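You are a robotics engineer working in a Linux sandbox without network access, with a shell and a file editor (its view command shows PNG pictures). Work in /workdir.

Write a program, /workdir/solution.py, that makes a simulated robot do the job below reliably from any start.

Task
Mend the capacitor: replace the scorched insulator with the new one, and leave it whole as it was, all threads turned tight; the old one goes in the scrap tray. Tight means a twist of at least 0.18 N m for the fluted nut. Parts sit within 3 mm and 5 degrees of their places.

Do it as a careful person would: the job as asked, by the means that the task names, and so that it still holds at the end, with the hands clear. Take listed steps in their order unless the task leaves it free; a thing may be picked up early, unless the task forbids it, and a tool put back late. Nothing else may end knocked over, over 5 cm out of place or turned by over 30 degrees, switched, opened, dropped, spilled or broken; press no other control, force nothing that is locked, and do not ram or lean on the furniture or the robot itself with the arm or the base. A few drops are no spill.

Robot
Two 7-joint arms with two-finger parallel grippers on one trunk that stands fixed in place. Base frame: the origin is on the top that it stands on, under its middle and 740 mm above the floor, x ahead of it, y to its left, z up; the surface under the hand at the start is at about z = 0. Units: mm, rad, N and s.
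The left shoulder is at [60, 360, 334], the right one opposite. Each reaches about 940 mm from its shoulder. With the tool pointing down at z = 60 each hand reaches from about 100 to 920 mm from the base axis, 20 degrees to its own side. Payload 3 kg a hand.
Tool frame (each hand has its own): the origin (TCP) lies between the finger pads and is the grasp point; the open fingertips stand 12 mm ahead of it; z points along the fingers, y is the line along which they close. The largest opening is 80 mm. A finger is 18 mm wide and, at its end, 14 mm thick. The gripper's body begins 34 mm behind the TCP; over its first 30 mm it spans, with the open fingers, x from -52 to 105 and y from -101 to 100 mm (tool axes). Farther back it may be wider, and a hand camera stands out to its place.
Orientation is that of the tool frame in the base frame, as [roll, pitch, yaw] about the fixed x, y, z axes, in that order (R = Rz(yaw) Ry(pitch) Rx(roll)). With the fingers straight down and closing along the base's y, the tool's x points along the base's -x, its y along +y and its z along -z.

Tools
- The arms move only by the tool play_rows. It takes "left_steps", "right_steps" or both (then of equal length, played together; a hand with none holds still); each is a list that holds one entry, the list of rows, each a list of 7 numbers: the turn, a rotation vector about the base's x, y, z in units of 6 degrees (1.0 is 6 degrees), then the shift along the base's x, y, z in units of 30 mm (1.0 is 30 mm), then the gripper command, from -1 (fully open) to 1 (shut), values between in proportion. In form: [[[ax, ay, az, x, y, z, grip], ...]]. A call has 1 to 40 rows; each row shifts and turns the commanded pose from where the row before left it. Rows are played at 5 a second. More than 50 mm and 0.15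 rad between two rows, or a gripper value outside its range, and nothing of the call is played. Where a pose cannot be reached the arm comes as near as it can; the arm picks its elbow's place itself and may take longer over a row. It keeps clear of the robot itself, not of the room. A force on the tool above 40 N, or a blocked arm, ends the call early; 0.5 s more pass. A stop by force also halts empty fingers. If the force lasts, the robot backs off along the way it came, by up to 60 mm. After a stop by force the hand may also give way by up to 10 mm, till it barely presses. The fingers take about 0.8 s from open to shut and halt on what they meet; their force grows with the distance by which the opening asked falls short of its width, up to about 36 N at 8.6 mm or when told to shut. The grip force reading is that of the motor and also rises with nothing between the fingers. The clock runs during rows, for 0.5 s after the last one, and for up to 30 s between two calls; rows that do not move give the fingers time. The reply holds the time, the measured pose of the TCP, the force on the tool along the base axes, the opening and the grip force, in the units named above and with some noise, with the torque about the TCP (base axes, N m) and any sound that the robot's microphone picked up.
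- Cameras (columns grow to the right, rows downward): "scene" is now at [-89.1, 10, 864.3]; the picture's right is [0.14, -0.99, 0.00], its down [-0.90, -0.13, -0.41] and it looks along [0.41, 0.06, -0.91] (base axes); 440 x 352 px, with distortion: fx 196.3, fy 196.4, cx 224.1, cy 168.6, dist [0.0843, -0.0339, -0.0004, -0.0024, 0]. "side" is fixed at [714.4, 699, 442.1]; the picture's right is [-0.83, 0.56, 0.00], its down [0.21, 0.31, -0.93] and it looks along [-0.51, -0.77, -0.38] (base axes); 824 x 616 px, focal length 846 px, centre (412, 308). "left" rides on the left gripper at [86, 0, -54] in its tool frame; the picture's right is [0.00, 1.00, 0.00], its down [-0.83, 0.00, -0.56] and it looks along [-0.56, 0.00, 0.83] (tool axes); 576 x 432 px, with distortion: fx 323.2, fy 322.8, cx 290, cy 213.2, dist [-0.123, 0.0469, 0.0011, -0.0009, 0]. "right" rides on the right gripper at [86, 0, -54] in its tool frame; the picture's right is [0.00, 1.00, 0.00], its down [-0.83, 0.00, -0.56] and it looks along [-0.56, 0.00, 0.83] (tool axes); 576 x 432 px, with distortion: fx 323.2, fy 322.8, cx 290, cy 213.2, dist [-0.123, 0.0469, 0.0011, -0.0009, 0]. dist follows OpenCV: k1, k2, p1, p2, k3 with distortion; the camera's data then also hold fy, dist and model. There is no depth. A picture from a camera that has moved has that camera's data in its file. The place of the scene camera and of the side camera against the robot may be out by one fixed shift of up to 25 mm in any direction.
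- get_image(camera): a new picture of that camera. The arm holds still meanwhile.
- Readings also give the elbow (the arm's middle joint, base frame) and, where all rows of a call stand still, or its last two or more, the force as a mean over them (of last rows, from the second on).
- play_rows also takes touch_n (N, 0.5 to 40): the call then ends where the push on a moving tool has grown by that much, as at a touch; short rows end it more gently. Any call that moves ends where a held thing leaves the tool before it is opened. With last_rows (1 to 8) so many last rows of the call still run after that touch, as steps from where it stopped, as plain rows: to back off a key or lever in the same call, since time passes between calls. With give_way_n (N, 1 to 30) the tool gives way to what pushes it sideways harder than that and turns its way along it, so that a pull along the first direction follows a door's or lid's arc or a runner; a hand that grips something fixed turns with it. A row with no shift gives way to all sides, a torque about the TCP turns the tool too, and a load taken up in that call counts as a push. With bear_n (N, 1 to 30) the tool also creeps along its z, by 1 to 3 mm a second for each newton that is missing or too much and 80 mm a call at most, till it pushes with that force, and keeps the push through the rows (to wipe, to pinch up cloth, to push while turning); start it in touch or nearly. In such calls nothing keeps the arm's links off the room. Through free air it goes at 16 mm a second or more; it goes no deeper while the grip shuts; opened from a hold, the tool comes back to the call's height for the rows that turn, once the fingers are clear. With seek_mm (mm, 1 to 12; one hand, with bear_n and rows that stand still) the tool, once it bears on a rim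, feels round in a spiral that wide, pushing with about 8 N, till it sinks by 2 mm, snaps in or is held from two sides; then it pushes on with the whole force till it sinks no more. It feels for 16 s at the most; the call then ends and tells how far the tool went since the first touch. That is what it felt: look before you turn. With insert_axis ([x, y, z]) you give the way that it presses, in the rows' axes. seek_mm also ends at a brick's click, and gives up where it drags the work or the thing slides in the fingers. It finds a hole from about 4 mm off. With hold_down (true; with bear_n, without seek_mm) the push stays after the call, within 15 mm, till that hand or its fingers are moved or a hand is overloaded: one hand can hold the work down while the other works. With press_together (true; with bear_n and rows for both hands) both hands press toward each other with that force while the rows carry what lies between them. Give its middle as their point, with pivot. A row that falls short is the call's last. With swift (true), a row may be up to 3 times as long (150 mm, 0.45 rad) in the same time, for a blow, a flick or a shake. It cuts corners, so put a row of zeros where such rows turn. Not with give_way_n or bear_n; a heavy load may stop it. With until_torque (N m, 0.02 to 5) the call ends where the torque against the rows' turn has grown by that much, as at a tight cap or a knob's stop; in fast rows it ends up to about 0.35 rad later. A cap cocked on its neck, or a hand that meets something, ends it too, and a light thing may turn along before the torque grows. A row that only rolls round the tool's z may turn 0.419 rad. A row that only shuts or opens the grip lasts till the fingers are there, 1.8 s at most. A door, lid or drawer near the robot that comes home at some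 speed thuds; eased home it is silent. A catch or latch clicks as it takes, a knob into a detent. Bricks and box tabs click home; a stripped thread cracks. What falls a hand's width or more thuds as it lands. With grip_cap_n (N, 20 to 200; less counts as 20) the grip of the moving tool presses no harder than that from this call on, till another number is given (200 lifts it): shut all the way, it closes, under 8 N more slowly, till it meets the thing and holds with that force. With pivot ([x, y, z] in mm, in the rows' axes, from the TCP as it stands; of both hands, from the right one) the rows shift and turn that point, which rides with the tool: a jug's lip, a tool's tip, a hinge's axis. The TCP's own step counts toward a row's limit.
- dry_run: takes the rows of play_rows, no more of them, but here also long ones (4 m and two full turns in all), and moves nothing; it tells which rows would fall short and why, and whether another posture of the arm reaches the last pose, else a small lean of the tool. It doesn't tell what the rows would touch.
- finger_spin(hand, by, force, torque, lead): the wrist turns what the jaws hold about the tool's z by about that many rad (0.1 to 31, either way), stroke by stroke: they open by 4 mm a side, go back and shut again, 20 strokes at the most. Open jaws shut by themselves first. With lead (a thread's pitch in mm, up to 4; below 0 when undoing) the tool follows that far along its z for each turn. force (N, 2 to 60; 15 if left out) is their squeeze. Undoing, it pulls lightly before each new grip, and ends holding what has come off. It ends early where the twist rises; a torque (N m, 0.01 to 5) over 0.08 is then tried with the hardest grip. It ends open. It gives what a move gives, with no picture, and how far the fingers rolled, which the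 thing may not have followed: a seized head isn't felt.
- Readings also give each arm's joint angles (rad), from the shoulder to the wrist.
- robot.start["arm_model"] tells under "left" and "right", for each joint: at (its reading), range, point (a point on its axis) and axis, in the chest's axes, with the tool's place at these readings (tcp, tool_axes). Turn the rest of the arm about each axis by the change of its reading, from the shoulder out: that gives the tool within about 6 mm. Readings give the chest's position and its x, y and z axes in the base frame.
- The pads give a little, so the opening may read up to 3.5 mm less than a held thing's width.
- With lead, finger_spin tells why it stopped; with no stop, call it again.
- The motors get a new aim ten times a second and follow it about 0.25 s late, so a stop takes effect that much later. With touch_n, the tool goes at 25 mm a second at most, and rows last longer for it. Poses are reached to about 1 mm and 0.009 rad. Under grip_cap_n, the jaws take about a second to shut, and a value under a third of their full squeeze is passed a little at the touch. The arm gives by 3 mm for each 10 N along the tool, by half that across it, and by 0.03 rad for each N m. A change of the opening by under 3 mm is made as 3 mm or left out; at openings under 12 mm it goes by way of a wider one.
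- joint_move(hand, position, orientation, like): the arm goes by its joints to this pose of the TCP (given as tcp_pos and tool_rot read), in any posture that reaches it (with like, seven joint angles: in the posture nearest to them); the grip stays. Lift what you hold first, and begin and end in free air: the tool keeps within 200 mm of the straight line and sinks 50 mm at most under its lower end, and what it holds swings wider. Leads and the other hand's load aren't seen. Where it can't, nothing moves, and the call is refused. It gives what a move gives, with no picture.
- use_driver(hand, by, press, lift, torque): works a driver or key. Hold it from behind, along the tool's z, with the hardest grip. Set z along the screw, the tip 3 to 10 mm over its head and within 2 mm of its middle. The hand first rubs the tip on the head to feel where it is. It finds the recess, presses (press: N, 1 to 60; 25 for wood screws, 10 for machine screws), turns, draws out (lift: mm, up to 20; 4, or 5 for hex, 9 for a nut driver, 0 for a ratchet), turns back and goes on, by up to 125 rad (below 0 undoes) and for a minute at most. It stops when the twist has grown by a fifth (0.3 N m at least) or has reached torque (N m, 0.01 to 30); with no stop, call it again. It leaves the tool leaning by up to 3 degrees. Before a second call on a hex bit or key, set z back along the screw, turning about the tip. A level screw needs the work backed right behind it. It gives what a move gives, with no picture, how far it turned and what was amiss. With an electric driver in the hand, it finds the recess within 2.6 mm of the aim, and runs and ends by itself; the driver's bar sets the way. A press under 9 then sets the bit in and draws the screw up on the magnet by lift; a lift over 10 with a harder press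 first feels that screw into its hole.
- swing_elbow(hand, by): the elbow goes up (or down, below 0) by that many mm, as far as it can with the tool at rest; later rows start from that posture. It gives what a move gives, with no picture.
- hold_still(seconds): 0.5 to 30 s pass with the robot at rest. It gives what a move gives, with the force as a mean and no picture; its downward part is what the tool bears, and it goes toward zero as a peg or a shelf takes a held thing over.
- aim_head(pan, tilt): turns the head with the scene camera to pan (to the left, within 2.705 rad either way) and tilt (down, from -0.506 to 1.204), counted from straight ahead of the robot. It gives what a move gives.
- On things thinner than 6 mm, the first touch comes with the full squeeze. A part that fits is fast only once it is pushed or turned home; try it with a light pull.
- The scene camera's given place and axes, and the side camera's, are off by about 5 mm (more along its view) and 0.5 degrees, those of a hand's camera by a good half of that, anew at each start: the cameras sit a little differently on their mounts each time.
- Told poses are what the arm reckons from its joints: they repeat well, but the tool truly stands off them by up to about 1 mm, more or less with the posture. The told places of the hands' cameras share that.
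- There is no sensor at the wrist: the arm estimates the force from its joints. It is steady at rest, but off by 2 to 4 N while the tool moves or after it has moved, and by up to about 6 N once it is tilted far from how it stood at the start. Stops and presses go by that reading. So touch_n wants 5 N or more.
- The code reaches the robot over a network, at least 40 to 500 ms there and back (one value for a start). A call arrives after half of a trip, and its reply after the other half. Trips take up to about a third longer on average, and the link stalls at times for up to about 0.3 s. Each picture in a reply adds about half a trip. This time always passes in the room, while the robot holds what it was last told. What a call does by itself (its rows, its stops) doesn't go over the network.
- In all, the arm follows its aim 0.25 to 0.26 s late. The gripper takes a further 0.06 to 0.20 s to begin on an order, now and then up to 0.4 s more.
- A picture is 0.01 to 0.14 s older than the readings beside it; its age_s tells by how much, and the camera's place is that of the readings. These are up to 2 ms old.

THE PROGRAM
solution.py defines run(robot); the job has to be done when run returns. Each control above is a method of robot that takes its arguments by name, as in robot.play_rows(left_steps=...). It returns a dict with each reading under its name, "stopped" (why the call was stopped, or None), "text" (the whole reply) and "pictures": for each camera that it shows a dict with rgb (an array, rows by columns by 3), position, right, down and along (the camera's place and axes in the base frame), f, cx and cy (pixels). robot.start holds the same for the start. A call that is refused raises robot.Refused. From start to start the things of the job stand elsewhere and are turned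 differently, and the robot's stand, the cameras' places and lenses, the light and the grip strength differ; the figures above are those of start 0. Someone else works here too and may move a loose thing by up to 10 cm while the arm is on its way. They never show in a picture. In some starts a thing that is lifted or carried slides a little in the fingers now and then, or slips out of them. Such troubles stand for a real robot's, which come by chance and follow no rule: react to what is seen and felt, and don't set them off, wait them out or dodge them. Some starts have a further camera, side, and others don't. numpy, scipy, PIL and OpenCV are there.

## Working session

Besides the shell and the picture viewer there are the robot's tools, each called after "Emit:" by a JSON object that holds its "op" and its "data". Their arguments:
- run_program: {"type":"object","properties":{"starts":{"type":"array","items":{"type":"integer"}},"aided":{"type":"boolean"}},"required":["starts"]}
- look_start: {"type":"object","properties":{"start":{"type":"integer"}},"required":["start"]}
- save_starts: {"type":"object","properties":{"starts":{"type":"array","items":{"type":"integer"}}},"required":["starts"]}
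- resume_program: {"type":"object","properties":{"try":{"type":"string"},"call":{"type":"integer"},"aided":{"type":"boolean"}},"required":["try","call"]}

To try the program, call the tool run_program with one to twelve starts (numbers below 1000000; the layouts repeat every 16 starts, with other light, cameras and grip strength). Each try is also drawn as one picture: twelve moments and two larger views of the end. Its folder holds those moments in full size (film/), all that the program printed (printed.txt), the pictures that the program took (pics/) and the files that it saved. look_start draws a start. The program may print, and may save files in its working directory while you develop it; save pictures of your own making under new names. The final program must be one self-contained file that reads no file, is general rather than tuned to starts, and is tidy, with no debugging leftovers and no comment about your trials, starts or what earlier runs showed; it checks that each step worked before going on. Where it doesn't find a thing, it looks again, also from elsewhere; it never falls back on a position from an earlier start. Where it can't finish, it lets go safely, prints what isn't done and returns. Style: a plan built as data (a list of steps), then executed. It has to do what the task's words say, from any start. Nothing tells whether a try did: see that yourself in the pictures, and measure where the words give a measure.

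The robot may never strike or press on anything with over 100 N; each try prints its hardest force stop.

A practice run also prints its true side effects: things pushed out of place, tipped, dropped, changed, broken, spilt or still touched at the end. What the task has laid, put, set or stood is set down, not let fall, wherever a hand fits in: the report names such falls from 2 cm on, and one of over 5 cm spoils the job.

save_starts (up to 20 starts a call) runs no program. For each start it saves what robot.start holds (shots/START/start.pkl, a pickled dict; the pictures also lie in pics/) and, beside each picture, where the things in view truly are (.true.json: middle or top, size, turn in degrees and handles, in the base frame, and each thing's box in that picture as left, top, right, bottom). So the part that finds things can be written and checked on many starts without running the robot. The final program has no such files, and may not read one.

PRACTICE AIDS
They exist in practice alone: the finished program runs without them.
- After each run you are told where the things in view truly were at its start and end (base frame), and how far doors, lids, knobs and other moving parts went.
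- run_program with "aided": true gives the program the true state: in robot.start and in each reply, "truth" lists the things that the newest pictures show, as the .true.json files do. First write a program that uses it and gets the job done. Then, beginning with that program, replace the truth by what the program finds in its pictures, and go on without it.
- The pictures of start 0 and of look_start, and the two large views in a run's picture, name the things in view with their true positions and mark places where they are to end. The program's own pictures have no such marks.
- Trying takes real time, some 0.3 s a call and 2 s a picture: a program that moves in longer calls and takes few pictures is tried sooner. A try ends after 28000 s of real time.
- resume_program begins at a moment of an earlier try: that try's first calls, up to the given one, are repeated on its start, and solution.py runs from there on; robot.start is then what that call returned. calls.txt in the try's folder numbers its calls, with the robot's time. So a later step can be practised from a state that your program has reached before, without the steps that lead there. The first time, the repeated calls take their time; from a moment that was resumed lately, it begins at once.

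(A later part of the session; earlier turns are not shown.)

```bash
cd /workdir; cat src/c_bench.py
```

```text
# ---------------------------------------------------------------- the bench

XS, YS = np.arange(-40.0, 800, 4), np.arange(-560.0, 640, 4)
CELLS = lattice(XS, YS).reshape(len(XS), len(YS), 2)
OUTLOOKS = ((400, 60, -0.6), (480, -40, 0.1), (330, -60, 1.5), (250, 220, 1.9))   # spot on the table, hand's yaw
UNKNOWN_HEIGHT = 30   # how high anything may stand that the program doesn't know of


def cell_values(values, points):
    i, j = (np.clip(np.rint((points[..., k] - t[0]) / 4).astype(int), 0, len(t) - 1) for k, t in enumerate((XS, YS)))
    return values[i, j]


def seen_from(pose, xy):
    """Points of the table in the frame of the pose."""
    return (xy[..., :2] - pose[:2]) @ frame(pose * TURN)[:2, :2]


def gap_to(thing, xy):
    """How far these points of the table lie outside the thing's footprint; below 0 inside it."""
    return (np.abs(seen_from(thing.pose, xy)) - np.array([thing.kind.length, thing.kind.width]) / 2).max(-1)


def relief(pose, kind, solids, margin):
    """A map of how high the solids of a thing at this pose stand, each widened by the margin."""
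    heights = np.full(CELLS.shape[:2], -np.inf)
    near = np.abs(CELLS - pose[:2]).max(-1) < 0.6 * kind.length + 2 * margin + 30
    local = seen_from(pose, CELLS[near])
    tops = np.max([solid.heights(local, margin) for solid in bodies(solids)], 0)
    heights[near] = pose[2] + tops + local @ frame(pose)[2, :2]
    return heights


def wound_ways(pose, step):
    """The pose, turned about its own z by all whole steps that the wrist could follow."""
    turns = step * np.arange(-math.ceil(8 / step), math.ceil(8 / step) + 1)
    return compose(pose + (wrap(pose[3]) - pose[3]) * TURN, pose_at(yaw=turns))


class Bench:
    """What is where, how to see it, and how to get about among it. The right arm does all the work."""

    def __init__(self, robot):
        self.robot = robot
        self.arm, self.idle_arm = Arm(robot, "right"), Arm(robot, "left")
        self.arm.pillars = pillars_about(self.idle_arm)
        self.leaflet = Thing("leaflet", LEAFLET)
        self.capacitor = Thing("capacitor", CHASSIS)
        self.tray = Thing("scrap tray", TRAY)
        self.things = {thing.name: thing for thing in (
            self.leaflet, self.capacitor, self.tray,
            Thing("new insulator", NEW_INSULATOR, seat=(0, 48)),
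            Thing("scorched insulator", OLD_INSULATOR, seat=(0, 48), mounted=True),
            Thing("terminal plate", TERMINAL_PLATE, seat=(0, 53), mounted=True),
            Thing("clamp bridge", BRIDGE, seat=(0, 59), mounted=True),
            Thing("first nut", NUT, seat=(STUDS[0], 69), mounted=True),
            Thing("second nut", NUT, seat=(STUDS[1], 69), mounted=True))}
        self.bare = None   # a map of the bare table
        self.work_yaw = 0.0   # the hand's yaw for the work at the capacitor
        self.twist = 0.0   # turns the hand a little for each new go, so that it sees things from elsewhere
        self.dead_ends = []   # grasps that the fingers have just failed to get to

    # what is where

    def mounted(self):
        return [thing for thing in self.things.values() if thing.mounted]

    def standing(self):
        """The things that are known to lie about by themselves."""
        return [thing for thing in self.things.values()
                if thing.pose is not None and not thing.mounted and thing is not self.arm.load]

    def seat_of(self, part, chassis=None):
        return compose(self.capacitor.pose if chassis is None else chassis, pose_at(part.seat[0], 0, part.seat[1]))

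    def pose_of(self, thing):
        return self.seat_of(thing) + pose_at(z=thing.lift, pitch=thing.tilt) if thing.mounted else thing.pose

    def shape(self, thing):
        solids = list(thing.kind.solids)
        for part in self.mounted() if thing is self.capacitor else ():
            z = part.seat[1] + part.lift
            solids += [replace(solid, x=solid.x + part.seat[0], bottom=solid.bottom + z, top=solid.top + z)
                       for solid in bodies(part.kind.solids)]
        return solids

    def levels(self, thing, xy, reach):
        """The heights at which the thing could lie within reach of xy."""
        levels = [REST_HEIGHT, 0.0] if thing.kind is NEW_INSULATOR else [0.0]
        for other, level in ((self.tray, TRAY_FLOOR), (self.capacitor, BASE_TOP)):
            if thing.seat and thing.pose is not None and other.pose is not None and gap_to(other, xy) < reach:
                levels.append(level)
        return levels

    def resting_pose(self, thing):
        """The thing's pose at the height of what it lies on, if that is known, or of a plate's lower long edge."""
        pose = self.pose_of(thing)
        if thing.seat and thing.kind.grip.play:
            pose = (pose - abs(math.sin(pose[5])) * thing.kind.width / 2 * UP) * [1, 1, 1, 1, 1, 0]
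        level = min(self.levels(thing, pose, 0), key=lambda z: abs(z - pose[2]))
        near_enough = 2.5 if thing.fell else 6 + 2 * self.arm.doubt
        return at_height(pose, level) if abs(level - pose[2]) < near_enough else pose

    def heights(self, margin, without=()):
        """A map of how high the things stand, each widened by the margin."""
        heights = np.full(CELLS.shape[:2], -np.inf)
        for thing in self.standing():
            if all(thing.name != other.name for other in without):
                heights = np.maximum(heights, relief(thing.pose, thing.kind, self.shape(thing), margin))
        return heights

    def doubtful(self, points):
        """Which of the points lie low over a spot that is neither bare table nor taken by a known thing."""
        return cell_values(~self.bare & np.isinf(self.heights(4)), points) & (points[..., 2] < 10)

    def floor(self, places, points, margin, without=(), ground=-6.0):
        """For each place the height under which these points of the hand, or the forearm, would meet something."""
        points = np.concatenate([spread_out(places, points), spread_out(self.arm.flanges(places), FOREARM)], -2)
        heights = np.maximum(self.heights(margin, without), ground)
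        return places[..., 2] + (cell_values(heights, points) - points[..., 2]).max(-1)

    def safe_level(self, places):
        """For each place the height at which the hand and its load pass well over everything."""
        return self.floor(places, self.arm.underside(), 15, ground=UNKNOWN_HEIGHT) + 15

    def awkwardness(self, places, points, without=(), rise=100.0):
        """A cost for how near the hand comes to the robot and to things at these places; infinite where it can't go."""
        clearance = self.arm.clearance(places, rise)
        costs = np.where(clearance > 3, 1.5 * np.maximum(25 - clearance, 0), np.inf)
        for margin, cost in ((3, np.inf), (8, 60), (16, 20)):
            able = np.flatnonzero(np.isfinite(costs))
            costs[able[self.floor(places[able], points, margin, without) > places[able, 2] + 1.5]] += cost
        return costs

    # getting about

    def route(self, goal, *then):
        """A path over everything to above the goal that the arm can follow, and on to the places then; or None."""
        arm, ways = self.arm, self.arm.ways_to(goal)
        levels, apart = self.safe_level(ways), distance(ways[:, :, None], ways[:, None])
        ways[..., 2] = np.maximum(ways[..., 2], (levels[:, None] - np.maximum(apart - 100, 0)).max(-1))
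        end = at_height(goal, max(goal[2], levels[0, -1]))
        ways = np.array([[(arm.goal + way[0]) / 2, *way, end] for way in ways])
        costs = ways[..., 2].mean(1) + 2 * np.arange(len(ways)) + np.maximum(8 - arm.clearance(ways), 0).sum(1)
        for way in ways[[*costs.argsort()[:3], -1]]:
            trial = [way[0], *way[1:-2:2], *way[-2:], *then]
            if arm.rows_in_reach(trial) == len(trial):
                return way[1:]
        return None

    def rise(self, z):
        """Go straight up to z, feeling the way out from among things."""
        arm = self.arm
        clear = min(z, self.floor(arm.goal, arm.underside(), 3, ground=17) + 3)
        if clear > arm.goal[2] + 1 and arm.feel(clear, force=12) and arm.feel(clear, pace=2, force=12):
            raise Setback("the hand was held back on its way up")
        if z > arm.goal[2] + 1:
            arm.follow(at_height(arm.goal, z), pace=20)

    def come_clear(self):
        self.rise(self.safe_level(self.arm.goal))

    def travel(self, goal):
        """Go over everything to the goal, or as near above it as things allow."""
        arm, path = self.arm, self.route(goal)
        if path is None:
            raise Setback("the hand has no way past the rest of the robot")
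        self.rise(path[0, 2])
        arm.follow(*path)
        if arm.goal[2] > self.floor(arm.goal, arm.underside(), 30, ground=0) + 35:
            arm.straighten()

    def choose(self, places, costs, purpose):
        """The cheapest of the places that the arm can get to."""
        costs = costs + 4 * np.abs(places[:, 3] - self.arm.goal[3])
        for _ in range(6):
            if not np.isfinite(costs).any():
                break
            best = places[costs.argmin()]
            if self.route(best + 30 * UP, best) is not None:
                return best
            costs[mismatch(places, best) < 22] = np.inf
        raise Setback(f"the hand has no way to {purpose}")

    # seeing

    def look_at(self, spot, z, yaw, ahead=25.0, aside=0.0):
        """Take a picture with the spot about that far ahead of the hand and to either side of it."""
        arm = self.arm
        x, y, yaws = lattice(ahead + np.arange(-30, 121, 15), np.arange(-165, 166, 15),
                             yaw + np.arange(-40, 41) * math.pi / 16).T
        places = compose(pose_at(*spot[:2], z, yaws), pose_at(-x, -y))
        costs = (np.abs(x - ahead) + 1.5 * np.abs(np.abs(y) - aside) + 70 * np.abs(wrap(yaws - yaw))
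                 + 0.05 * distance(places, arm.goal) + np.where(arm.clearance(places) > 12, 0, np.inf))
        places, costs = places[costs.argsort()[:4000]], np.sort(costs)[:4000]
        self.travel(self.choose(places, costs + 3 * np.maximum(self.safe_level(places) - z, 0), "look from"))
        return arm.look()

    def hidden_by(self, view, things):
        """The view with these things in the way."""
        return view.screened_by([(inverse(view.hand) @ frame(self.pose_of(thing)), bodies(self.shape(thing)))
                                 for thing in things])

    def seen_past(self, view, thing):
        """The view with all that may hide the thing: fingers, load, leaflet and capacitor."""
        if self.arm.load:
            view = view.screened_by([(frame(self.arm.hold), bodies(self.arm.load.kind.solids))])
        return self.hidden_by(view, [other for other in (self.leaflet, self.capacitor)
                                     if other is not thing and other in self.standing()])

    def believable(self, thing, pose):
        """Whether the thing would lie on something at this pose, and not where something else is."""
        for other in [self.leaflet] if thing.fell else [self.leaflet, self.capacitor]:
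            if other is not thing and other.pose is not None and gap_to(other, pose) < 8 and thing is not self.leaflet:
                return False
        twins = [self.pose_of(other) for other in self.standing() + self.mounted()
                 if other is not thing and other.kind.solids == thing.kind.solids and self.capacitor.pose is not None]
        borne = np.abs(np.subtract(self.levels(thing, pose, 0), pose[2])).min() < 6 + 2 * self.arm.doubt
        return (borne or thing.fell) and all(np.linalg.norm(pose[:3] - twin[:3]) > 12 for twin in twins)

    def candidates(self, thing, views, reach):
        """Fits (support, pose) of the thing in the views: where it was, else round about there."""
        last, kind, solids, spread = thing.pose, thing.kind, self.shape(thing), leeway(thing.kind, self.arm.doubt)
        starts = []
        if last is not None and not thing.lost:
            support, pose = fit(views, solids, on_table, last, spread)
            if support > kind.sure + 0.1:
                yield support, pose
            starts = [last + pose_at(*shift) for shift in kind.grain * lattice((-1, 0, 1), (-1, 0, 1))]
        middle = last * LEVEL if last is not None and reach < 300 else pose_at(350, 50, 0, -math.pi / 2)
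        for level in self.levels(thing, middle, reach):
            starts += likely_poses(views, kind, at_height(middle, level), reach, partial(self.believable, thing))
        yield from best_fits(views, solids, on_table, starts, spread)

    def recognise(self, thing, views, reach=130.0):
        """Look for the thing in the views, within reach of where it was last. Returns whether it was found."""
        kind, last, views = thing.kind, thing.pose, [self.seen_past(view, thing) for view in views]
        for support, pose in self.candidates(thing, views, reach):
            as_known = last is not None and not thing.lost and distance(pose, last) < 15
            if (support > kind.sure * (0.6 if len(views) == len(OUTLOOKS) else 1.0)
                    and self.believable(thing, pose) and (as_known or has_hue(views, kind, pose))):
                if last is not None and kind.period:
                    pose = compose(pose, kind.period * round((last[3] - pose[3]) / kind.period) * TURN)
                thing.pose, thing.lost = pose, False
                if thing is self.capacitor and self.arm.doubt < 2:
                    self.pinpoint_studs(views)
                return True
        return False

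    def pinpoint_studs(self, views):
        """Refine the capacitor's pose from its chassis alone, as the parts have some play on the studs."""
        views = [self.hidden_by(view, self.mounted()) for view in views]
        support, pose = fit(views, CHASSIS.solids, on_table, self.capacitor.pose, pose_at(1, 1, 0.5, 0.01), (3, 2, 2))
        if support > 0.45:
            self.capacitor.pose = pose

    def survey(self, *things):
        """Look over the whole table, each time from a little elsewhere, for the things and for bare table."""
        outlooks = sorted(OUTLOOKS, key=lambda outlook: outlook[2], reverse=bool(self.arm.goal[3] > 0.8))
        views = [self.look_at((x, y), 400, yaw + self.twist, ahead=110) for x, y, yaw in outlooks]
        missing = [thing.name for thing in things if not self.recognise(thing, views, reach=420)]
        if missing:
            raise Setback("not found: " + ", ".join(missing))
        beside = [spread_out(thing.pose, thing.kind.border[:, :2] + 30 * thing.kind.border[:, 2:4])
                  for thing in self.standing() if thing is not self.leaflet]
        borne = np.vstack([spread_out(thing.pose, footprint(thing.kind, 40)[:, :2]) for thing in self.standing()]
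                          + [self.idle_arm.shoulder[:2] + 60, self.arm.shoulder[:2] - 60])
        amid = ((CELLS > borne.min(0)) & (CELLS < borne.max(0))).all(-1)
        self.bare = amid & bare_table([self.seen_past(view, None) for view in views], XS, YS, np.vstack(beside))

    def hunt(self, thing):
        """Look for a thing that isn't where it was: from higher up, from other sides, then all over."""
        aside, yaw = 120.0 if self.arm.load else 0.0, self.arm.goal[3] + self.twist
        for turn in (0.0, 2.1, -2.1):
            if self.recognise(thing, [self.look_at(thing.pose, 260, yaw + turn, ahead=50, aside=aside)], reach=200):
                return
        self.survey(thing)

    def fallen_pose(self, part, views):
        """The pose of a part that may lie at any height and slant round about where it was last; None if unseen."""
        kind, middle, views = part.kind, part.pose * LEVEL, [self.seen_past(view, part) for view in views]
        slants = pose_at(0, 0, 0, 0, *lattice((-0.15, 0, 0.15), (-0.3, 0, 0.3)).T) if kind.period else np.zeros((1, 6))
        searches, starts = [(kind, 0), (kind, 14), (kind, 28)], []
        if gap_to(self.tray, middle) < 100:
            searches.append((replace(kind, tint=np.negative(TRAY.tint)), TRAY_FLOOR))
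        if gap_to(self.capacitor, middle) < 100:
            searches += [(kind, 50), (kind, 70), (kind, 90)]
            starts = [self.seat_of(part) + slant + lift * UP for lift in (0, 6, 12, 18) for slant in slants
                      if not slant[5]]
        for looks, level in searches:
            starts += likely_poses(views, looks, at_height(middle, level), 170, partial(self.believable, part))
        spread = leeway(kind, 1.0) + 4 * UP + slants[-1] / 3
        fits = best_fits(views, kind.solids, on_table, starts, spread)
        starts = [pose * LEVEL + slant + rise * UP for _, pose in fits[:3] for slant in slants for rise in (0, 6)]
        fits += best_fits(views, kind.solids, on_table, starts, spread)
        if kind.grip.play:
            upended = pose_at(0, ticks(-kind.width, kind.width, 5), kind.width / 2, 0, 0, math.pi / 2)
            starts = [start for _, pose in fits[:3] for start in compose(at_height(pose * LEVEL, 0.0), upended)]
            fits += best_fits(views, kind.solids, on_table, starts, spread)
        for support, pose in sorted(fits, key=lambda found: distance(found[1], middle) / 1000 - found[0]):
            heights = spread_out(pose, footprint(kind))[:, 2]
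            if (support > kind.sure and heights.min() > -5 and self.believable(part, pose)
                    and has_hue(views, kind, pose)):
                return pose if np.ptp(heights) > 4 else pose * LEVEL
        return None

    def track_down(self, part):
        """Find a part that has fallen: back on the studs, or anywhere else."""
        dropped_at, yaw, pose = part.pose, self.arm.goal[3] + self.twist, None
        for widely in (False, True):
            if widely:
                self.survey(part)
            views = [self.look_at(part.pose, 220, yaw + turn, ahead=45) for turn in (0.0, 2.1, -2.1)]
            if gap_to(self.capacitor, part.pose) < 100:
                self.recognise(self.capacitor, views)
            pose = self.fallen_pose(part, views)
            part.pose, part.lost = dropped_at if pose is None else pose, pose is None
            if not part.lost:
                return self.note_if_mounted(part)
        raise Setback(f"the {part.name} has fallen and is not to be seen")

    def note_if_mounted(self, part):
        """Note whether a part that has fallen is on the studs, and how. A nut may even be in its thread."""
        seat, is_nut = self.seat_of(part), part.kind is NUT
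        turn = wrap(part.pose[3] - seat[3], math.pi) * (not is_nut)
        lift, pitch = part.pose[2] - seat[2], part.pose[4] * math.cos(part.pose[3] - seat[3])
        if distance(part.pose, seat) < 3.5 and abs(turn) < 0.06 and -4 < lift < STUD_TOP - seat[2] - 2:
            part.mounted, part.lift, part.tilt = True, max(lift, 0.0), pitch
            part.fell = not is_nut or lift > THREAD_LENGTH - 2

    def miss(self, part):
        """Note that a part is not on its seat after all."""
        part.pose, part.mounted, part.lost, part.fell = self.seat_of(part), False, True, True
        raise Setback(f"the {part.name} is not to be seen on its seat")

    def sight(self, thing, view):
        """Update the thing's pose from the view. Returns whether it was about where it was thought to be."""
        before = thing.pose
        if not self.recognise(thing, [view]):
            self.hunt(thing)
            return False
        return mismatch(at_height(thing.pose, before[2]), before) < 22

    def calibrate(self, thing):
        """Find how the hand's camera truly sits, from pictures of one thing from all sides."""
        arm, views, poses, first_yaw = self.arm, [], [], self.arm.goal[3] + self.twist
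        for z, turn in ((260, 0.0), (180, 1.5), (150, 3.0), (180, -1.5), (140, 0.0)):
            view = self.look_at(thing.pose, z, first_yaw + turn, ahead=35)
            if self.sight(thing, view):
                views.append(self.seen_past(view, thing))
                poses.append(thing.pose)
            elif poses and distance(thing.pose, poses[-1]) > 25:
                views, poses = [], []
        if len(views) < 4:
            raise Setback(f"too few good pictures of the {thing.name} to calibrate the camera")
        equations = [np.hstack([-np.eye(3)[:, :2], view.hand[:3, :3]]) for view in views] + [0.05 * np.eye(5)[2:]]
        sides = [-pose[:3] for pose in poses] + [np.zeros(3)]
        x, y, *shift = np.linalg.lstsq(np.vstack(equations), np.concatenate(sides), rcond=None)[0]
        support, found = fit(views, self.shape(thing),
                             lambda p, view: inverse(view.hand @ frame(p[6:]) @ arm.mount) @ frame(p[:6]),
                             np.append(pose_at(x, y, 0, poses[-1][3]), pose_at(*shift)),
                             np.append(pose_at(3, 3, 0, 0.03), pose_at(3, 3, 3, 0.006, 0.006, 0.006)), (6, 4, 3, 2, 2))
        if support < 0.65:
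            raise Setback("the pictures for the camera's calibration do not agree")
        arm.mount, arm.doubt, thing.pose = frame(found[6:]) @ arm.mount, 1.0, found[:6]

    def check_hold(self, view):
        """Measure how the load sits in the fingers. Returns whether the picture shows that clearly."""
        arm, kind = self.arm, self.arm.load.kind
        spread = pose_at(3, 0.7, 2, 0.02, 0.04, 0.01) if kind.period else pose_at(0.1, 0.7, 3, 0, 0.01)
        support, hold = fit([view], kind.solids, in_hand, arm.hold, spread)
        if support < 0.7:
            xs, zs = ticks(-18, 18, 3) if kind.grip.play else (-3, 0, 3), ticks(-15, 9, 3)
            slides = lattice(xs, zs, (-0.2, -0.1, -0.05, 0, 0.05, 0.1, 0.2) if kind.period else [0])
            starts = [arm.hold + pose_at(x, 0, z, 0, pitch) for x, z, pitch in slides]
            support, hold = max((support, hold), best_fits([view], kind.solids, in_hand, starts, spread)[0],
                                key=lambda found: found[0])
        if support > kind.sure:
            arm.hold = hold
        return support > kind.sure

    def in_place(self, part, view):
        """Whether the view shows the part on its seat."""
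        seat = self.seat_of(part)
        view = self.hidden_by(view, [other for other in self.mounted() if other.seat[1] > part.seat[1]])
        support, pose = fit([view], part.kind.solids, on_table, seat, pose_at(1, 1, 0, 0.01))
        return support > 0.4 and mismatch(pose, seat) < 3.2
```

```bash
cd /workdir; cat src/b_arm.py
```

```text
# ---------------------------------------------------------------- the arms
# A place is a pose of the hand frame. Its yaw is not wrapped, as it stands for how far the wrist is wound.

class Setback(Exception):
    """Something went wrong that another go at the step may mend."""


@dataclass(eq=False)
class Thing:
    name: str
    kind: Kind
    seat: tuple = None         # x and z of its place on the chassis
    mounted: bool = False
    lift: float = 0.0          # how far above its seat it stands on the studs
    tilt: float = 0.0          # the pitch at which it has jammed on them
    pose: np.ndarray = None    # where it was last seen or left
    lost: bool = False         # whether it fell from there and has not been seen since
    fell: bool = False         # whether it lies as it fell
    berth: np.ndarray = None   # the pose on the table that is kept free for it


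PARKING_AZIMUTH, PARKING_RADIUS, PARKING_HEIGHT = 2.3, 620.0, 400.0   # of the left hand, about its own base
FLANGE = np.array([[0.0, 0.0, 207.0]])
# Balls that hold the hand (x, y, z, radius), and points under the forearm, from the flange with x away from the base.
BALLS = np.array([(0, 79, 85, 40), (0, -79, 85, 40), (-82, 0, 85, 40), (0, 0, 109, 72), (0, 0, 210, 61)], float)
FOREARM = np.array([(x, y, z) for x, z in ((50, -60), (0, -60), (-50, -57), (-100, -57), (-150, -57), (-220, -17),
                                           (-300, -7)) for y in (-55, 0, 55)], float)


def pillars_about(parked):
    """Upright rods with round ends (x, y, bottom, top, radius) that hold the parked arm and the mast."""
    base, hub = parked.shoulder[:2], 80 * heading(parked.sense * parked.joints[0] + math.pi / 2)
    return np.array([(*base, 0, 146, 89), (*base, 0, 700, 68), (*base + hub, 330, 408, 59), (*base - hub, 330, 408, 59),
                     (0, 0, 0, 6, 76), (-60, 0, 0, 900, 45)])


def paced(path, pace, turn_pace):
    """The path cut into equal rows of at most pace mm and turn_pace rad."""
    path = np.array(path)
    shifts, turns = np.linalg.norm(np.diff(path, axis=0).reshape(-1, 2, 3), axis=2).T
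    done = np.concatenate([[0], np.cumsum(np.maximum(shifts / pace, turns / turn_pace) + 1e-6)])
    return [*np.column_stack([np.interp(ticks(0, done[-1], 1)[1:], done, column) for column in path.T])]


def hand_underside(opening):
    """Points on the underside of the empty hand."""
    fingers_at = [lattice((-9, 0, 9), (-opening / 2 - out, opening / 2 + out), [z])
                  for out, z in ((0, -12), (14, -12), (20, 16), (26, 24))]
    return np.vstack([lattice(ticks(-32, 32, 11), ticks(-101, 101, 12), [33]),
                      lattice(ticks(-105, 53, 11), ticks(-30, 30, 12), [41]), *fingers_at])


def footprint(kind, margin=0.0):
    """Points on the underside of a thing."""
    return lattice(*(ticks(-size / 2 - margin, size / 2 + margin, 12) for size in (kind.length, kind.width)), [0])


def fingertips(opening):
    return lattice((-9, 9), (-opening / 2 - 7, opening / 2 + 7), [-12])


def tip_depth(lean):
    """How far the fingertips reach below the TCP when the hand leans by so much."""
    return 12 * np.cos(lean) + 9 * np.abs(np.sin(lean))


class Arm:
    def __init__(self, robot, side):
        start, model = robot.start, robot.start["arm_model"][side]
        self.robot, self.side, self.reading = robot, side, start
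        self.shoulder = np.add(start["chest position"], model["point"][0])
        self.sense = model["axis"][0][2]
        self.wrist_range = model["range"][6]
        self.pillars = []
        self.mount = inverse(hand_frame(start, side)) @ camera_frame(start["pictures"][side])
        self.doubt = 8.0     # how far off the camera's mount may be
        self.opening = self.width
        self.load = None     # the thing in the fingers
        self.hold = None     # its pose in the hand frame
        self.take_bearings()

    # what the arm knows of itself

    @property
    def width(self):
        return self.reading[self.side + "_width"]

    @property
    def joints(self):
        return self.reading[self.side + "_joint angles"]

    @property
    def place(self):
        hand = hand_frame(self.reading, self.side)
        return pose_from(hand, self.azimuth(hand[:3, 3]) - self.sense * self.joints[6])

    def take_bearings(self):
        """Go on from the measured pose. The aim that the robot holds is the goal plus a small trim."""
        self.aim, self.goal, self.trim = self.place, self.place, np.zeros(6)

    def azimuth(self, points):
        return np.arctan2(points[..., 1] - self.shoulder[1], points[..., 0] - self.shoulder[0])

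    def flanges(self, places):
        """For each place the level pose at the flange whose x points away from the arm's base."""
        points = spread_out(places, FLANGE)[..., 0, :]
        return pose_at(*np.moveaxis(points, -1, 0), self.azimuth(points))

    def clearance(self, places, rise=0.0):
        """By how many mm the places, and all up to rise above them, are in range and clear of the robot itself."""
        if rise:
            return np.min([self.clearance(places + z * UP) for z in ticks(0, rise, 50)], 0)
        flanges, balls = self.flanges(places), spread_out(places, BALLS[:, :3])
        axis, outward = frame(places)[..., :3, 2], frame(flanges)[..., :3, 0]
        outward = outward - axis * (axis * outward).sum(-1, keepdims=True)
        wrist = flanges[..., :3] - 88 * outward / np.linalg.norm(outward, axis=-1, keepdims=True)
        stretch = np.linalg.norm(wrist - self.shoulder, axis=-1)
        winding = self.sense * (flanges[..., 3] - places[..., 3])
        gaps = [stretch - 209, 700 - stretch, 1000 * (winding - self.wrist_range[0] - 0.25),
                1000 * (self.wrist_range[1] - 0.25 - winding)]
        for pillar in self.pillars:
            beyond = balls[..., 2] - np.clip(balls[..., 2], *pillar[2:4])
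            gaps.append((np.hypot(distance(balls, pillar), beyond) - BALLS[:, 3] - pillar[4]).min(-1))
        return np.min(gaps, 0)

    def underside(self):
        """Points on the underside of the hand and of its load."""
        if not self.load:
            return hand_underside(max(self.opening, self.width))
        kind = self.load.kind
        return np.vstack([hand_underside(kind.grip.width), spread_out(self.hold, footprint(kind))])

    def places_for(self, poses):
        """The places of the hand that put its load at these poses."""
        return compose(poses, relative(self.hold, np.zeros(6)))

    def lowered_to(self, level, places):
        """The places, each at the height at which the load, or else the fingertips, touch the level."""
        lowest = spread_out(places, self.underside())[..., 2].min(-1)
        return places + (level - lowest)[..., None] * UP

    def load_pose(self):
        return compose(self.place, self.hold)

    def curve(self, start, end, bow=0.0, turn_from=0.0, turn_till=1.0):
        """A path that sweeps about the arm's own base, bowed outward by a share of its length."""
        polar = [[distance(place, self.shoulder), self.azimuth(place), place[2]] for place in (start, end)]
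        t, (radius, azimuth, z) = np.linspace(0, 1, 60), np.linspace(*polar, 60).T
        radius = radius + bow * distance(start, end) * np.sin(math.pi * t)
        angles = [np.interp(t, [turn_from, turn_till], ends) for ends in zip(start[3:], end[3:])]
        return pose_at(*self.shoulder[:2, None] + radius * heading(azimuth), z, *angles)

    def in_the_open(self, place):
        """The place, moved so far from the rest of the robot that the hand can turn there as it likes."""
        xy = place[:2]
        for *centre, radius in [(*self.shoulder[:2], 190), *self.pillars[:, [0, 1, 4]]] * 3:
            xy = centre + (xy - centre) * max(1, (radius + 130) / np.linalg.norm(xy - centre))
        return np.array([*xy, *place[2:]])

    def ways_to(self, goal):
        """Some paths to the goal, the plainest first; the last goes by way of the open."""
        ways = [self.curve(self.goal, goal, bow, *timing) for bow in (0, -0.15, 0.15, -0.35)
                for timing in ((0, 1), (0, 0.5), (0.5, 1))]
        out, back = self.in_the_open(self.goal), self.in_the_open(goal)
        detour = [self.in_the_open(place) for place in self.curve(out, back)[1:-1:2]]
        return np.array([*ways, [*np.linspace(self.goal, out, 15), *detour, *np.linspace(back, goal, 16)]])

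    # moving

    def rows(self, aims):
        rows, grip = [], float(np.clip(1 - self.opening / 40, -1, 1))
        frames = frame(np.array([self.aim, *aims]))
        for old, new in zip(frames, frames[1:]):
            turn = Rotation.from_matrix(new[:3, :3] @ old[:3, :3].T).as_rotvec(degrees=True)
            rows.append([*map(float, turn / 6), *map(float, (new - old)[:3, 3] / 30), grip])
        return {self.side + "_steps": [rows]}

    def rows_in_reach(self, places):
        """How many of the places, taken in turn, the robot expects to reach."""
        short = re.search(r"fall short: row (\d+)", self.robot.dry_run(**self.rows(places))["text"])
        return int(short.group(1)) - 1 if short else len(places)

    def play(self, places, **options):
        """Play a row for each place. Returns whether a touch ended the rows."""
        for first in range(0, len(places), 40):
            goals = np.array(places[first:first + 40])
            self.reading = self.robot.play_rows(**self.rows(goals + self.trim), **options)
            self.aim, self.goal = goals[-1] + self.trim, goals[-1]
            stopped, text = self.reading["stopped"], self.reading["text"]
            touched = bool(stopped) and "touch_n" in options and "the force on the tool" in text
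            short = "out of reach" in text and mismatch(self.place, self.goal) > 4
            if touched and "as much as was asked" in text:
                self.aim[2] = self.goal[2] = self.place[2]
                self.trim[2] = 0.0
            elif stopped or "out of reach" in text:
                self.take_bearings()
            self.check_load()
            if touched:
                return True
            if stopped or short:
                raise Setback(f"the {self.side} arm was stopped: {stopped or 'out of reach'}")
        return False

    def check_load(self):
        if self.load and (abs(self.width - self.load.kind.grip.width) > 5 or "left the tool" in self.reading["text"]):
            thing = self.forget_load()
            thing.lost = thing.fell = True
            self.set_jaws(max(thing.kind.grip.width, self.width) + 12)
            raise Setback(f"the {thing.name} slipped out of the fingers")

    def follow(self, *path, pace=28.0):
        """Follow a path through free air, and come to rest. Where the arm falls short, it backs off a little."""
        rows, self.trim = paced([self.goal, *path], pace, 0.14), np.zeros(6)
        try:
            self.play(rows + [path[-1]] * 2)
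        except Setback:
            if "out of reach" in self.reading["text"]:
                reached = mismatch(np.array(rows), self.goal).argmin()
                self.play(paced([self.goal, *rows[max(reached - 2, 0):reached + 1][::-1]], pace, 0.14))
            raise
        if mismatch(self.place, self.goal) > 6:
            self.take_bearings()
            raise Setback(f"the {self.side} arm fell short of its goal")

    def settle(self, place, within=0.5):
        """Go to a place nearby, and trim away what the arm misses it by."""
        if np.abs(place - self.goal).max() > 0.001:
            self.play(paced([self.goal, place], 5.0, 0.05))
        for _ in range(2):
            miss = (place - self.place) * [0.8, 0.8, 0.8, 0.5, 0, 0]
            if np.linalg.norm(miss * [1, 1, 0.7, 50, 0, 0]) < within:
                break
            self.trim = np.clip(self.trim + miss, -pose_at(3, 3, 3, 0.01), pose_at(3, 3, 3, 0.01))
            self.play([place])

    def feel(self, z, pace=5.0, force=8.0):
        """Go straight up or down to z. Returns whether the hand met something on the way."""
        return self.play(paced([self.goal, at_height(self.goal, z)], pace, 1), touch_n=force)

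    def bear_down(self, z, sure=-math.inf):
        """Go down to z at most. Returns whether the hand met something: below sure, or twice at one height."""
        for _ in range(5):
            before = self.place[2]
            if not self.feel(z, pace=1.5, force=6.5):
                return False
            if self.place[2] < sure or self.place[2] > before - 0.7:
                break
        return True

    def touch_down(self, z):
        """Go down till the hand bears on something, which is expected at z. Returns how far above z it stopped."""
        if self.goal[2] > z + 9:
            self.feel(z + 7)
        self.bear_down(z - 9, sure=z + 1.2)
        return self.place[2] - z

    def ease_off(self, rise=0.8):
        """Stop pushing on what the hand touches, and rise just clear of it."""
        self.trim = np.zeros(6)
        self.play([pose_at(*self.place[:3], *self.goal[3:]) + rise * UP] * 2)

    def push(self, shift):
        """Push level by the shift, or till that takes force, and draw back a little."""
        if self.play(paced([self.goal, self.goal + shift], 4, 1), touch_n=15):
            self.take_bearings()
        self.play([self.goal - 4 * shift / np.linalg.norm(shift)])

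    def seek(self):
        """Bear on a rim and feel round till the load sinks in."""
        self.reading = self.robot.play_rows(**self.rows([self.aim] * 3), bear_n=8, seek_mm=5)
        self.take_bearings()
        self.check_load()

    def roll(self, yaw, rise=0.0):
        """Roll about the fingers' axis to the yaw, rising a little as a thread would have it."""
        start = self.goal * LEVEL
        self.play([start, *paced([start, start + rise * UP + (yaw - start[3]) * TURN], 5.0, 0.4)])

    def spin(self, angle, torque):
        """Let the wrist screw a nut on by the angle. Returns how far it rolled, if the twist rose to the torque."""
        axis = self.goal[:2]
        self.reading = self.robot.finger_spin(hand=self.side, by=float(angle), force=30, torque=torque, lead=PITCH)
        self.take_bearings()
        self.opening, self.goal[:2] = self.width, axis
        rolled = re.search(r"fingers rolled: (-?[\d.]+)", self.reading["text"])
        return abs(float(rolled.group(1))) if rolled and "rose to the torque" in self.reading["text"] else None

    def set_jaws(self, opening):
        self.opening = min(opening, 80.0)
        self.reading = self.robot.play_rows(**self.rows([self.aim]))
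        if self.reading["stopped"]:
            self.take_bearings()

    def straighten(self, tolerance=0.45):
        """Bring the elbow back into the plane of shoulder and hand, if it has wandered off. Needs free air."""
        joints, azimuth = self.joints, self.flanges(self.goal)[3]
        if abs(joints[2]) < tolerance:
            return
        like = [self.sense * azimuth, joints[1], 0, joints[3], 0, joints[5], self.sense * (azimuth - self.goal[3])]
        try:
            self.reading = self.robot.joint_move(
                hand=self.side, position=self.goal[:3].tolist(), like=[float(angle) for angle in like],
                orientation=pose_from(frame(self.goal) @ FLIP)[:2:-1].tolist())
        except self.robot.Refused:
            return
        self.aim, self.trim = self.goal.copy(), np.zeros(6)
        if self.reading["stopped"]:
            self.take_bearings()
        self.check_load()

    # holding and seeing

    def shut_on(self, thing):
        for _ in range(2):
            self.set_jaws(0.0)
            if abs(self.width - thing.kind.grip.width) < 3:
                return
        self.set_jaws(max(thing.kind.grip.opening, self.width + 8))
        raise Setback(f"the jaws did not shut on the {thing.name}")

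    def take_up(self, thing):
        """Note that the shut jaws now bear the thing; they have drawn it into their middle and square to them."""
        place, pose = self.place, thing.pose
        if not thing.kind.period:
            pose = compose(pose, (place[3] - pose[3]) * TURN)
        self.load, self.hold = thing, relative(place, pose) * [1, 0, 1, 1, 1, 0]
        self.hold[3] = wrap(math.pi * round(self.hold[3] / math.pi) if thing.kind.grip.play else self.hold[3])
        thing.mounted = thing.fell = False

    def forget_load(self):
        thing, thing.pose = self.load, self.load_pose() * LEVEL
        self.load = None
        return thing

    def let_go(self, gap=14.0):
        self.set_jaws(self.forget_load().kind.grip.width + gap)

    def look(self):
        picture = self.robot.get_image(camera=self.side)["pictures"][self.side]
        return View(picture, hand_frame(self.reading, self.side), self.mount, [(np.eye(4), fingers(self.width))])
```

```bash
cd /workdir; cat dev/lg.sh; cat dev/inc.sh; cat dev/harness.py; cat build.py; ls runs/032_start58; cat runs/032_start58/printed.txt | cut -c1-200 | head -40
```

```text
#!/bin/bash
# lg.sh run from to [width]
grep -v "joints allow a turn\| PIC " /workdir/runs/$1/log.txt | awk -v a=$2 -v b=$3 '$1>=a && $1<=b' | cut -c1-${4:-190}
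#!/bin/bash
# inc.sh RUN: the incidents of a batch
for d in /workdir/runs/$1_*; do echo "== $(basename $d)"; grep "INJECTED\|SETBACK\|PLAY_ROWS\|UNEXPECTED\|NOTE \[\"right hand\|Traceback\|seek()" $d/log.txt | sed 's/right joints allow a turn[^]]*]//; s/  */ /g' | cut -c1-${2:-130} | head -${3:-14}; done


# ================================================================ DEV HARNESS (never in the final build)
import pickle as _pk, time as _tm, traceback as _tb, os as _os, glob as _gl
_REPLAY = globals().get("_REPLAY")      # (folder, number of calls)
_STOP = globals().get("_STOP")
_EXP = globals().get("_EXP")            # file that takes over when the replay ends
class _Takeover(BaseException): pass
_real_run = run
_L = []
_state = dict(clock=0.0, depth=0, truth={}, n=0, log=None, pics=0)

def _log(*a):
    line = "%4d %6.1f %s%s" % (_state["n"], _state["clock"], " " * _state["depth"], " ".join(str(x) for x in a))
    _state["log"].write(line + "\n"); _state["log"].flush()

def _r(x, d=1):
    if isinstance(x, Thing): return x.name
    if isinstance(x, View): return "view"
    if isinstance(x, Arm): return x.side
    if isinstance(x, np.ndarray):
        if x.ndim > 1 or x.size > 12: return "arr%s" % (x.shape,)
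        if len(x) == 6 and abs(x[4:]).max() < 0.0005: x = x[:4]
        return "[" + " ".join(("%.1f" if i < 3 else "%.3f") % v for i, v in enumerate(x)) + "]"
    if isinstance(x, (float, np.floating)): return "%.2f" % x
    if isinstance(x, (list, tuple)): return "(" + ",".join(_r(v) for v in x[:5]) + ")"
    return str(x)

class _Spy:
    def __init__(s, robot, old=None):
        s._r, s._old, s.Refused = robot, old or [], robot.Refused
        s.start = s._old[0] if s._old else robot.start
        s._f = open("calls.pkl", "wb"); s._dump(s.start); s._old = s._old[1:]
    def _dump(s, x):
        _pk.dump(x, s._f); s._f.flush()
    def __getattr__(s, name):
        def call(**k):
            if s._old:
                nm, kk, r = s._old.pop(0)
                if nm != name: raise RuntimeError("replay diverged: %s / %s" % (nm, name))
                if name == "play_rows":
                    key = [q for q in k if q.endswith("_steps")][0]
                    a, b = np.array(k[key]), np.array(kk.get(key, [[[0]]]))
                    if a.shape != b.shape or np.abs(a - b).max() > 0.02: _log("REPLAY DIFFERS", a.shape, b.shape)
                if isinstance(r, dict):
                    r = dict(r); r["pictures"] = {c: dict(p, rgb=cv2.imdecode(p["rgb"], 1)) for c, p in r.get("pictures", {}).items()}
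            else:
                if _EXP and not _state.get("taken"): _state["taken"] = 1; raise _Takeover
                try: r = _inject(s._r, k) if name == "play_rows" and _DROP else getattr(s._r, name)(**k)
                except s._r.Refused as e: r = str(e)
            _state["n"] += 1
            if isinstance(r, str):
                s._dump((name, k, r)); _log("REFUSED", name, r); raise s.Refused(r)
            s._dump((name, k, dict(r, pictures={c: dict(p, rgb=cv2.imencode(".jpg", p["rgb"], [cv2.IMWRITE_JPEG_QUALITY, 100, cv2.IMWRITE_JPEG_SAMPLING_FACTOR, cv2.IMWRITE_JPEG_SAMPLING_FACTOR_444])[1] if _state["n"] > 900 else cv2.imencode(".png", p["rgb"], [cv2.IMWRITE_PNG_COMPRESSION, 6])[1]) for c, p in (r.get("pictures") or {}).items()})))
            _state["clock"] = r.get("clock", _state["clock"])
            if name == "get_image":
                _state["truth"] = r.get("truth") or []; _log("PIC", k["camera"]); _watch()
            if name == "dry_run" and "fall short" in r["text"]: _log("dry:", r["text"].replace("\n", " / ")[:230])
            if name in ("finger_spin", "joint_move") or r.get("stopped") and "as much as" not in r["text"]:
                _log(name.upper(), {q: v for q, v in k.items() if "steps" not in q and name != "joint_move"}, [l for l in r["text"].split("\n") if not l.startswith(("left_", "right_", "chest", "head", "clock"))], r.get("right_tcp_pos"), r.get("right_width"), r.get("right_joint angles"))
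            elif name == "play_rows":
                odd = [l for l in r["text"].split("\n") if not l.startswith(("left_", "right_", "chest", "head", "clock", "stops so far", "right joints", "left joints")) and "as much as" not in l]
                if odd: _log("NOTE", odd)
            return r
        return call

_DROP = globals().get("_DROP")          # chance per carried row that the harness lets the load fall
_rng = np.random.default_rng()
def _inject(robot, k):
    job = _state.get("job"); rows = k.get("right_steps", [[]])[0]
    if job is None or job.arm.load is None or not job.arm.load.seat or len(rows) < 3 or "bear_n" in k or _rng.random() > _DROP * len(rows) * (0.3 if "touch_n" in k else 1):
        return robot.play_rows(**k)
    cut = _rng.integers(1, len(rows)); part = job.arm.load
    r = robot.play_rows(**dict(k, right_steps=[rows[:cut]]))
    if r["stopped"]: return r
    robot.play_rows(right_steps=[[[0, 0, 0, 0, 0, 0, max(1 - (part.kind.grip.width + 3.5) / 40, -1)]] * 3])
    r = robot.play_rows(right_steps=[[[0, 0, 0, 0, 0, 0, 1]]])
    _log("INJECTED DROP", part.name, "at", r["right_tcp_pos"], "w", r["right_width"])
    return dict(r, stopped="the held thing left the tool", text=r["text"] + "\nthe held thing left the tool")

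def _watch():
    """Log true changes of things that the program doesn't expect."""
    seen, job = _state.setdefault("seen", {}), _state.get("job")
    for t in _state["truth"]:
        if "centre" not in t or t["name"] in ("stand-off", "lower plate"): continue
        c = np.array(t["centre"], float)
        mine = [q for q in job.things.values() if _TRUE.get(q.name, q.name) == t["name"]]
        known = [job.arm.load_pose() if q is job.arm.load else job.pose_of(q) for q in mine if (job.capacitor.pose if q.mounted else q.pose) is not None]
        off = min([np.linalg.norm(k[:2] - c[:2]) for k in known], default=None)
        old = seen.setdefault(t["name"], [])
        new = bool(old) and min(np.linalg.norm(c - o) for o in old[-4:]) > 8
        if (new and off is not None and off > 12) or ((t.get("tilt") or 0) > 8 and new): _log("UNEXPECTED", t["name"], t["centre"], "yaw", t.get("yaw"), "tilt", t.get("tilt"), "was", old[-1])
        if new or not old: old.append(c)
    lost = [q for q in job.things.values() if q.lost]
    for q in lost: _log("LOST TRUTH", q.name, [(t["centre"], t.get("yaw"), t.get("tilt")) for t in _state["truth"] if t["name"] == _TRUE.get(q.name, q.name)])

_TRUE = {"capacitor": "capacitor chassis", "first nut": "fluted nut", "second nut": "fluted nut"}
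def _truth(thing, near):
    c = [t for t in _state["truth"] if t["name"] == _TRUE.get(thing.name, thing.name) and "centre" in t]
    if not c or near is None: return ""
    t = min(c, key=lambda t: np.linalg.norm(np.array(t["centre"][:2]) - near[:2]))
    return "TRUE d=%s dz=%.0f dyaw=%.0f tilt=%s" % (np.round(near[:2] - t["centre"][:2], 1), near[2] + thing.kind.height / 2 - t["centre"][2], math.degrees(wrap(near[3] - math.radians(t["yaw"]), math.pi)) if thing.kind.period else 0, t.get("tilt"))

def _trace(cls, name, after=None, enter=True):
    f = getattr(cls, name)
    def g(self, *a, **k):
        head = "%s(%s)" % (name, ",".join([_r(x) for x in a] + ["%s=%s" % (q, _r(v)) for q, v in k.items()]))
        if enter: _log(head); _state["depth"] += 1
        try: r = f(self, *a, **k)
        except Setback as e:
            if not hasattr(e, "seen"): e.seen = 1; _log("SETBACK", e)
            raise
        finally: _state["depth"] -= enter
        if after: _log("" if enter else head, "->", _r(r), after(self, *a))
        return r
    g.__name__ = name
    setattr(cls, name, g)

_fit0 = fit
def fit(views, solids, to_camera, start, spread, spans=(6, 3, 2, 2)):
    r = _fit0(views, solids, to_camera, start, spread, spans)
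    if len(spans) > 1: _L.append(r)
    return r
def _best():
    r = sorted(_L, key=lambda f: -f[0]); _L.clear()
    keep = []
    for s, x in r:
        if all(np.linalg.norm(x[:3] - y[:3]) > 1.5 for _, y in keep): keep.append((s, x))
    return " ".join("%.2f%s" % (s, _r(x)) for s, x in keep[:2])

for _n in "survey hunt track_down nudge approach lift_off fetch lay_aside set_down aim_at unscrew recover shift_capacitor run_down".split():
    _trace(Job, _n)
_trace(Job, "calibrate", lambda s, t: _best() + " " + "cam " + _r(s.arm.mount[:3, 3]) + _truth(t, t.pose))
_trace(Job, "recognise", lambda s, t, *a: _best() + " " + _truth(t, t.pose), False)
_trace(Job, "fallen_pose", lambda s, t, *a: _best(), False)
_trace(Job, "note_if_mounted", lambda s, t: "mounted %s fell %s " % (t.mounted, t.fell) + _truth(t, t.pose), False)
_trace(Arm, "push", lambda s, *a: "at %s F %s" % (_r(s.place), s.reading[s.side + "_ft_force"]), False)
_trace(Job, "check_hold", lambda s, *a: _best() + " hold " + _r(s.arm.hold) + " " + _truth(s.arm.load, s.arm.load_pose()), False)
_trace(Job, "in_place", lambda s, t, *a: _best() + " seat " + _r(s.seat_of(t)) + _truth(t, s.seat_of(t)), False)
_trace(Job, "measure_lift", lambda s, t: _best() + " lift %.2f " % t.lift + _truth(t, s.pose_of(t)), False)
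_trace(Job, "lower_onto_studs", lambda s, t: "")
_trace(Job, "stroke_range", lambda s, t: "", False)
_trace(Job, "stroke", lambda s, t, *a: "z %.1f w %.1f e %s F %s" % (s.arm.place[2], s.arm.width, _r(s.arm.place - s.arm.goal), s.arm.reading[s.arm.side + "_ft_force"]), False)
_trace(Job, "travel", lambda s, *a: "at %s q %s" % (_r(s.arm.place), np.round(s.arm.reading[s.arm.side + "_joint angles"], 2).tolist()), False)
_trace(Arm, "feel", lambda s, *a: "at %s F %s" % (_r(s.place), s.reading[s.side + "_ft_force"]), False)
_trace(Arm, "touch_down", lambda s, *a: "", False)
_trace(Arm, "seek", lambda s, *a: "at %s" % _r(s.place), False)
_trace(Job, "work_site", lambda s, *a: "", False)
_trace(Job, "choose", lambda s, p, c, *a: "cheapest %.0f" % c.min(), False)
_trace(Job, "keep_room_for", lambda s, *a: " ".join(_r(p.berth) for p in a), False)
_trace(Arm, "settle", lambda s, *a: "e %s trim %s" % (_r(s.place - s.goal), _r(s.trim)), False)
_trace(Arm, "take_up", lambda s, *a: "hold %s w %.1f f %s" % (_r(s.hold), s.width, s.reading[s.side + "_finger_force"]), False)
PLAN = [(getattr(Job, st[0].__name__), *st[1:]) for st in PLAN]

_carry0 = carry_out
def carry_out(job, step):
    _state["depth"] = 0; _log("=====", title(step), "real %.0f cpu %.0f" % (_tm.time() - _state["t0"], _tm.process_time()))
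    _state["job"] = job
    if _STOP and title(step) == _STOP: raise SystemExit
    return _carry0(job, step)

def _load_calls(folder, n=10 ** 9):
    out = []
    with open(folder + "/calls.pkl", "rb") as f:
        try:
            while len(out) <= n: out.append(_pk.load(f))
        except EOFError: pass
    return out

def run(robot):
    _state["log"], _state["t0"] = open("log.txt", "w"), _tm.time()
    try:
        try: _real_run(_Spy(robot, _load_calls(*_REPLAY) if _REPLAY else None))
        except _Takeover:
            _state["depth"] = 0; exec(_EXP_SRC, dict(globals(), job=_state["job"]))
    except SystemExit:
        print("stopped early")
    except Exception:
        _log(_tb.format_exc()); print(_tb.format_exc()[-900:])
    _log("END real %.0f" % (_tm.time() - _state["t0"]))
    print("calls", _state["n"], "clock %.0f" % _state["clock"], "real %.0f" % (_tm.time() - _state["t0"]))
"""build.py [dev [NAME=value ...]]: joins src/*.py into solution.py; dev appends the logging harness."""
import sys,glob
s="\n\n".join(open(f).read() for f in sorted(glob.glob('/workdir/src/[a-z]_*.py')))
if sys.argv[1:2]==['dev']:
    s+="\n"+"\n".join(sys.argv[2:])+"\n"+"".join("_EXP_SRC=%r\n"%open(eval(a[5:])).read() for a in sys.argv[2:] if a.startswith("_EXP="))+open('/workdir/dev/harness.py').read()
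open('/workdir/solution.py','w').write(s); compile(s,'solution.py','exec'); print(len(s.split('\n')),'lines')
calls.pkl
calls.txt
film
film.png
log.txt
pics
printed.txt
solution.py
take off first nut: the first nut slipped out of the fingers
put on new insulator: the right arm was stopped: out of reach
put on new insulator: the new insulator slipped out of the fingers
put on new insulator: the right arm fell short of its goal
put on new insulator: the right arm was stopped: stopped in row 2 (right hand): the force on the tool passed its limit at 46 N (the readings are from after the stop); the commanded pose is now the mea
put on new insulator: the right arm fell short of its goal
put on new insulator: the right arm was stopped: stopped in row 2 (right hand): the force on the tool passed its limit at 43 N (the readings are from after the stop); the commanded pose is now the mea
put on new insulator: the right arm fell short of its goal
put on new insulator: the right arm was stopped: stopped in row 2 (right hand): the force on the tool passed its limit at 45 N (the readings are from after the stop); the commanded pose is now the mea
Not done: put on new insulator; put on terminal plate; put on clamp bridge; put on first nut; screw tight first nut; put on second nut; screw tight second nut; put back capacitor; inspect capacitor; w
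calls 485 clock 630 real 885
```

```bash
cd /workdir; python3 build.py; OMP_NUM_THREADS=1 timeout 570 python3 dev/mock.py 2>&1 | tail -30
```

```text
1941 lines
0 ok calls 530 rows 2241 minclear 21 cpu 15
1 ok calls 530 rows 2221 minclear 21 cpu 15
2 ok calls 529 rows 2187 minclear 4 cpu 15
3 ok calls 570 rows 2393 minclear 15 cpu 17
4 ok calls 529 rows 2252 minclear 16 cpu 15
5 ok calls 530 rows 2313 minclear 16 cpu 14
6 ok calls 569 rows 2378 minclear 11 cpu 18
7 ok calls 569 rows 2331 minclear 18 cpu 16
8 ok calls 555 rows 2342 minclear 16 cpu 14
9 ok calls 548 rows 2267 minclear 14 cpu 14
10 ok calls 567 rows 2322 minclear 3 cpu 16
11 ok calls 548 rows 2308 minclear 9 cpu 14
12 ok calls 568 rows 2357 minclear 10 cpu 15
13 ok calls 529 rows 2257 minclear 21 cpu 13
14 ok calls 548 rows 2279 minclear 14 cpu 14
15 ok calls 568 rows 2357 minclear 8 cpu 16
```

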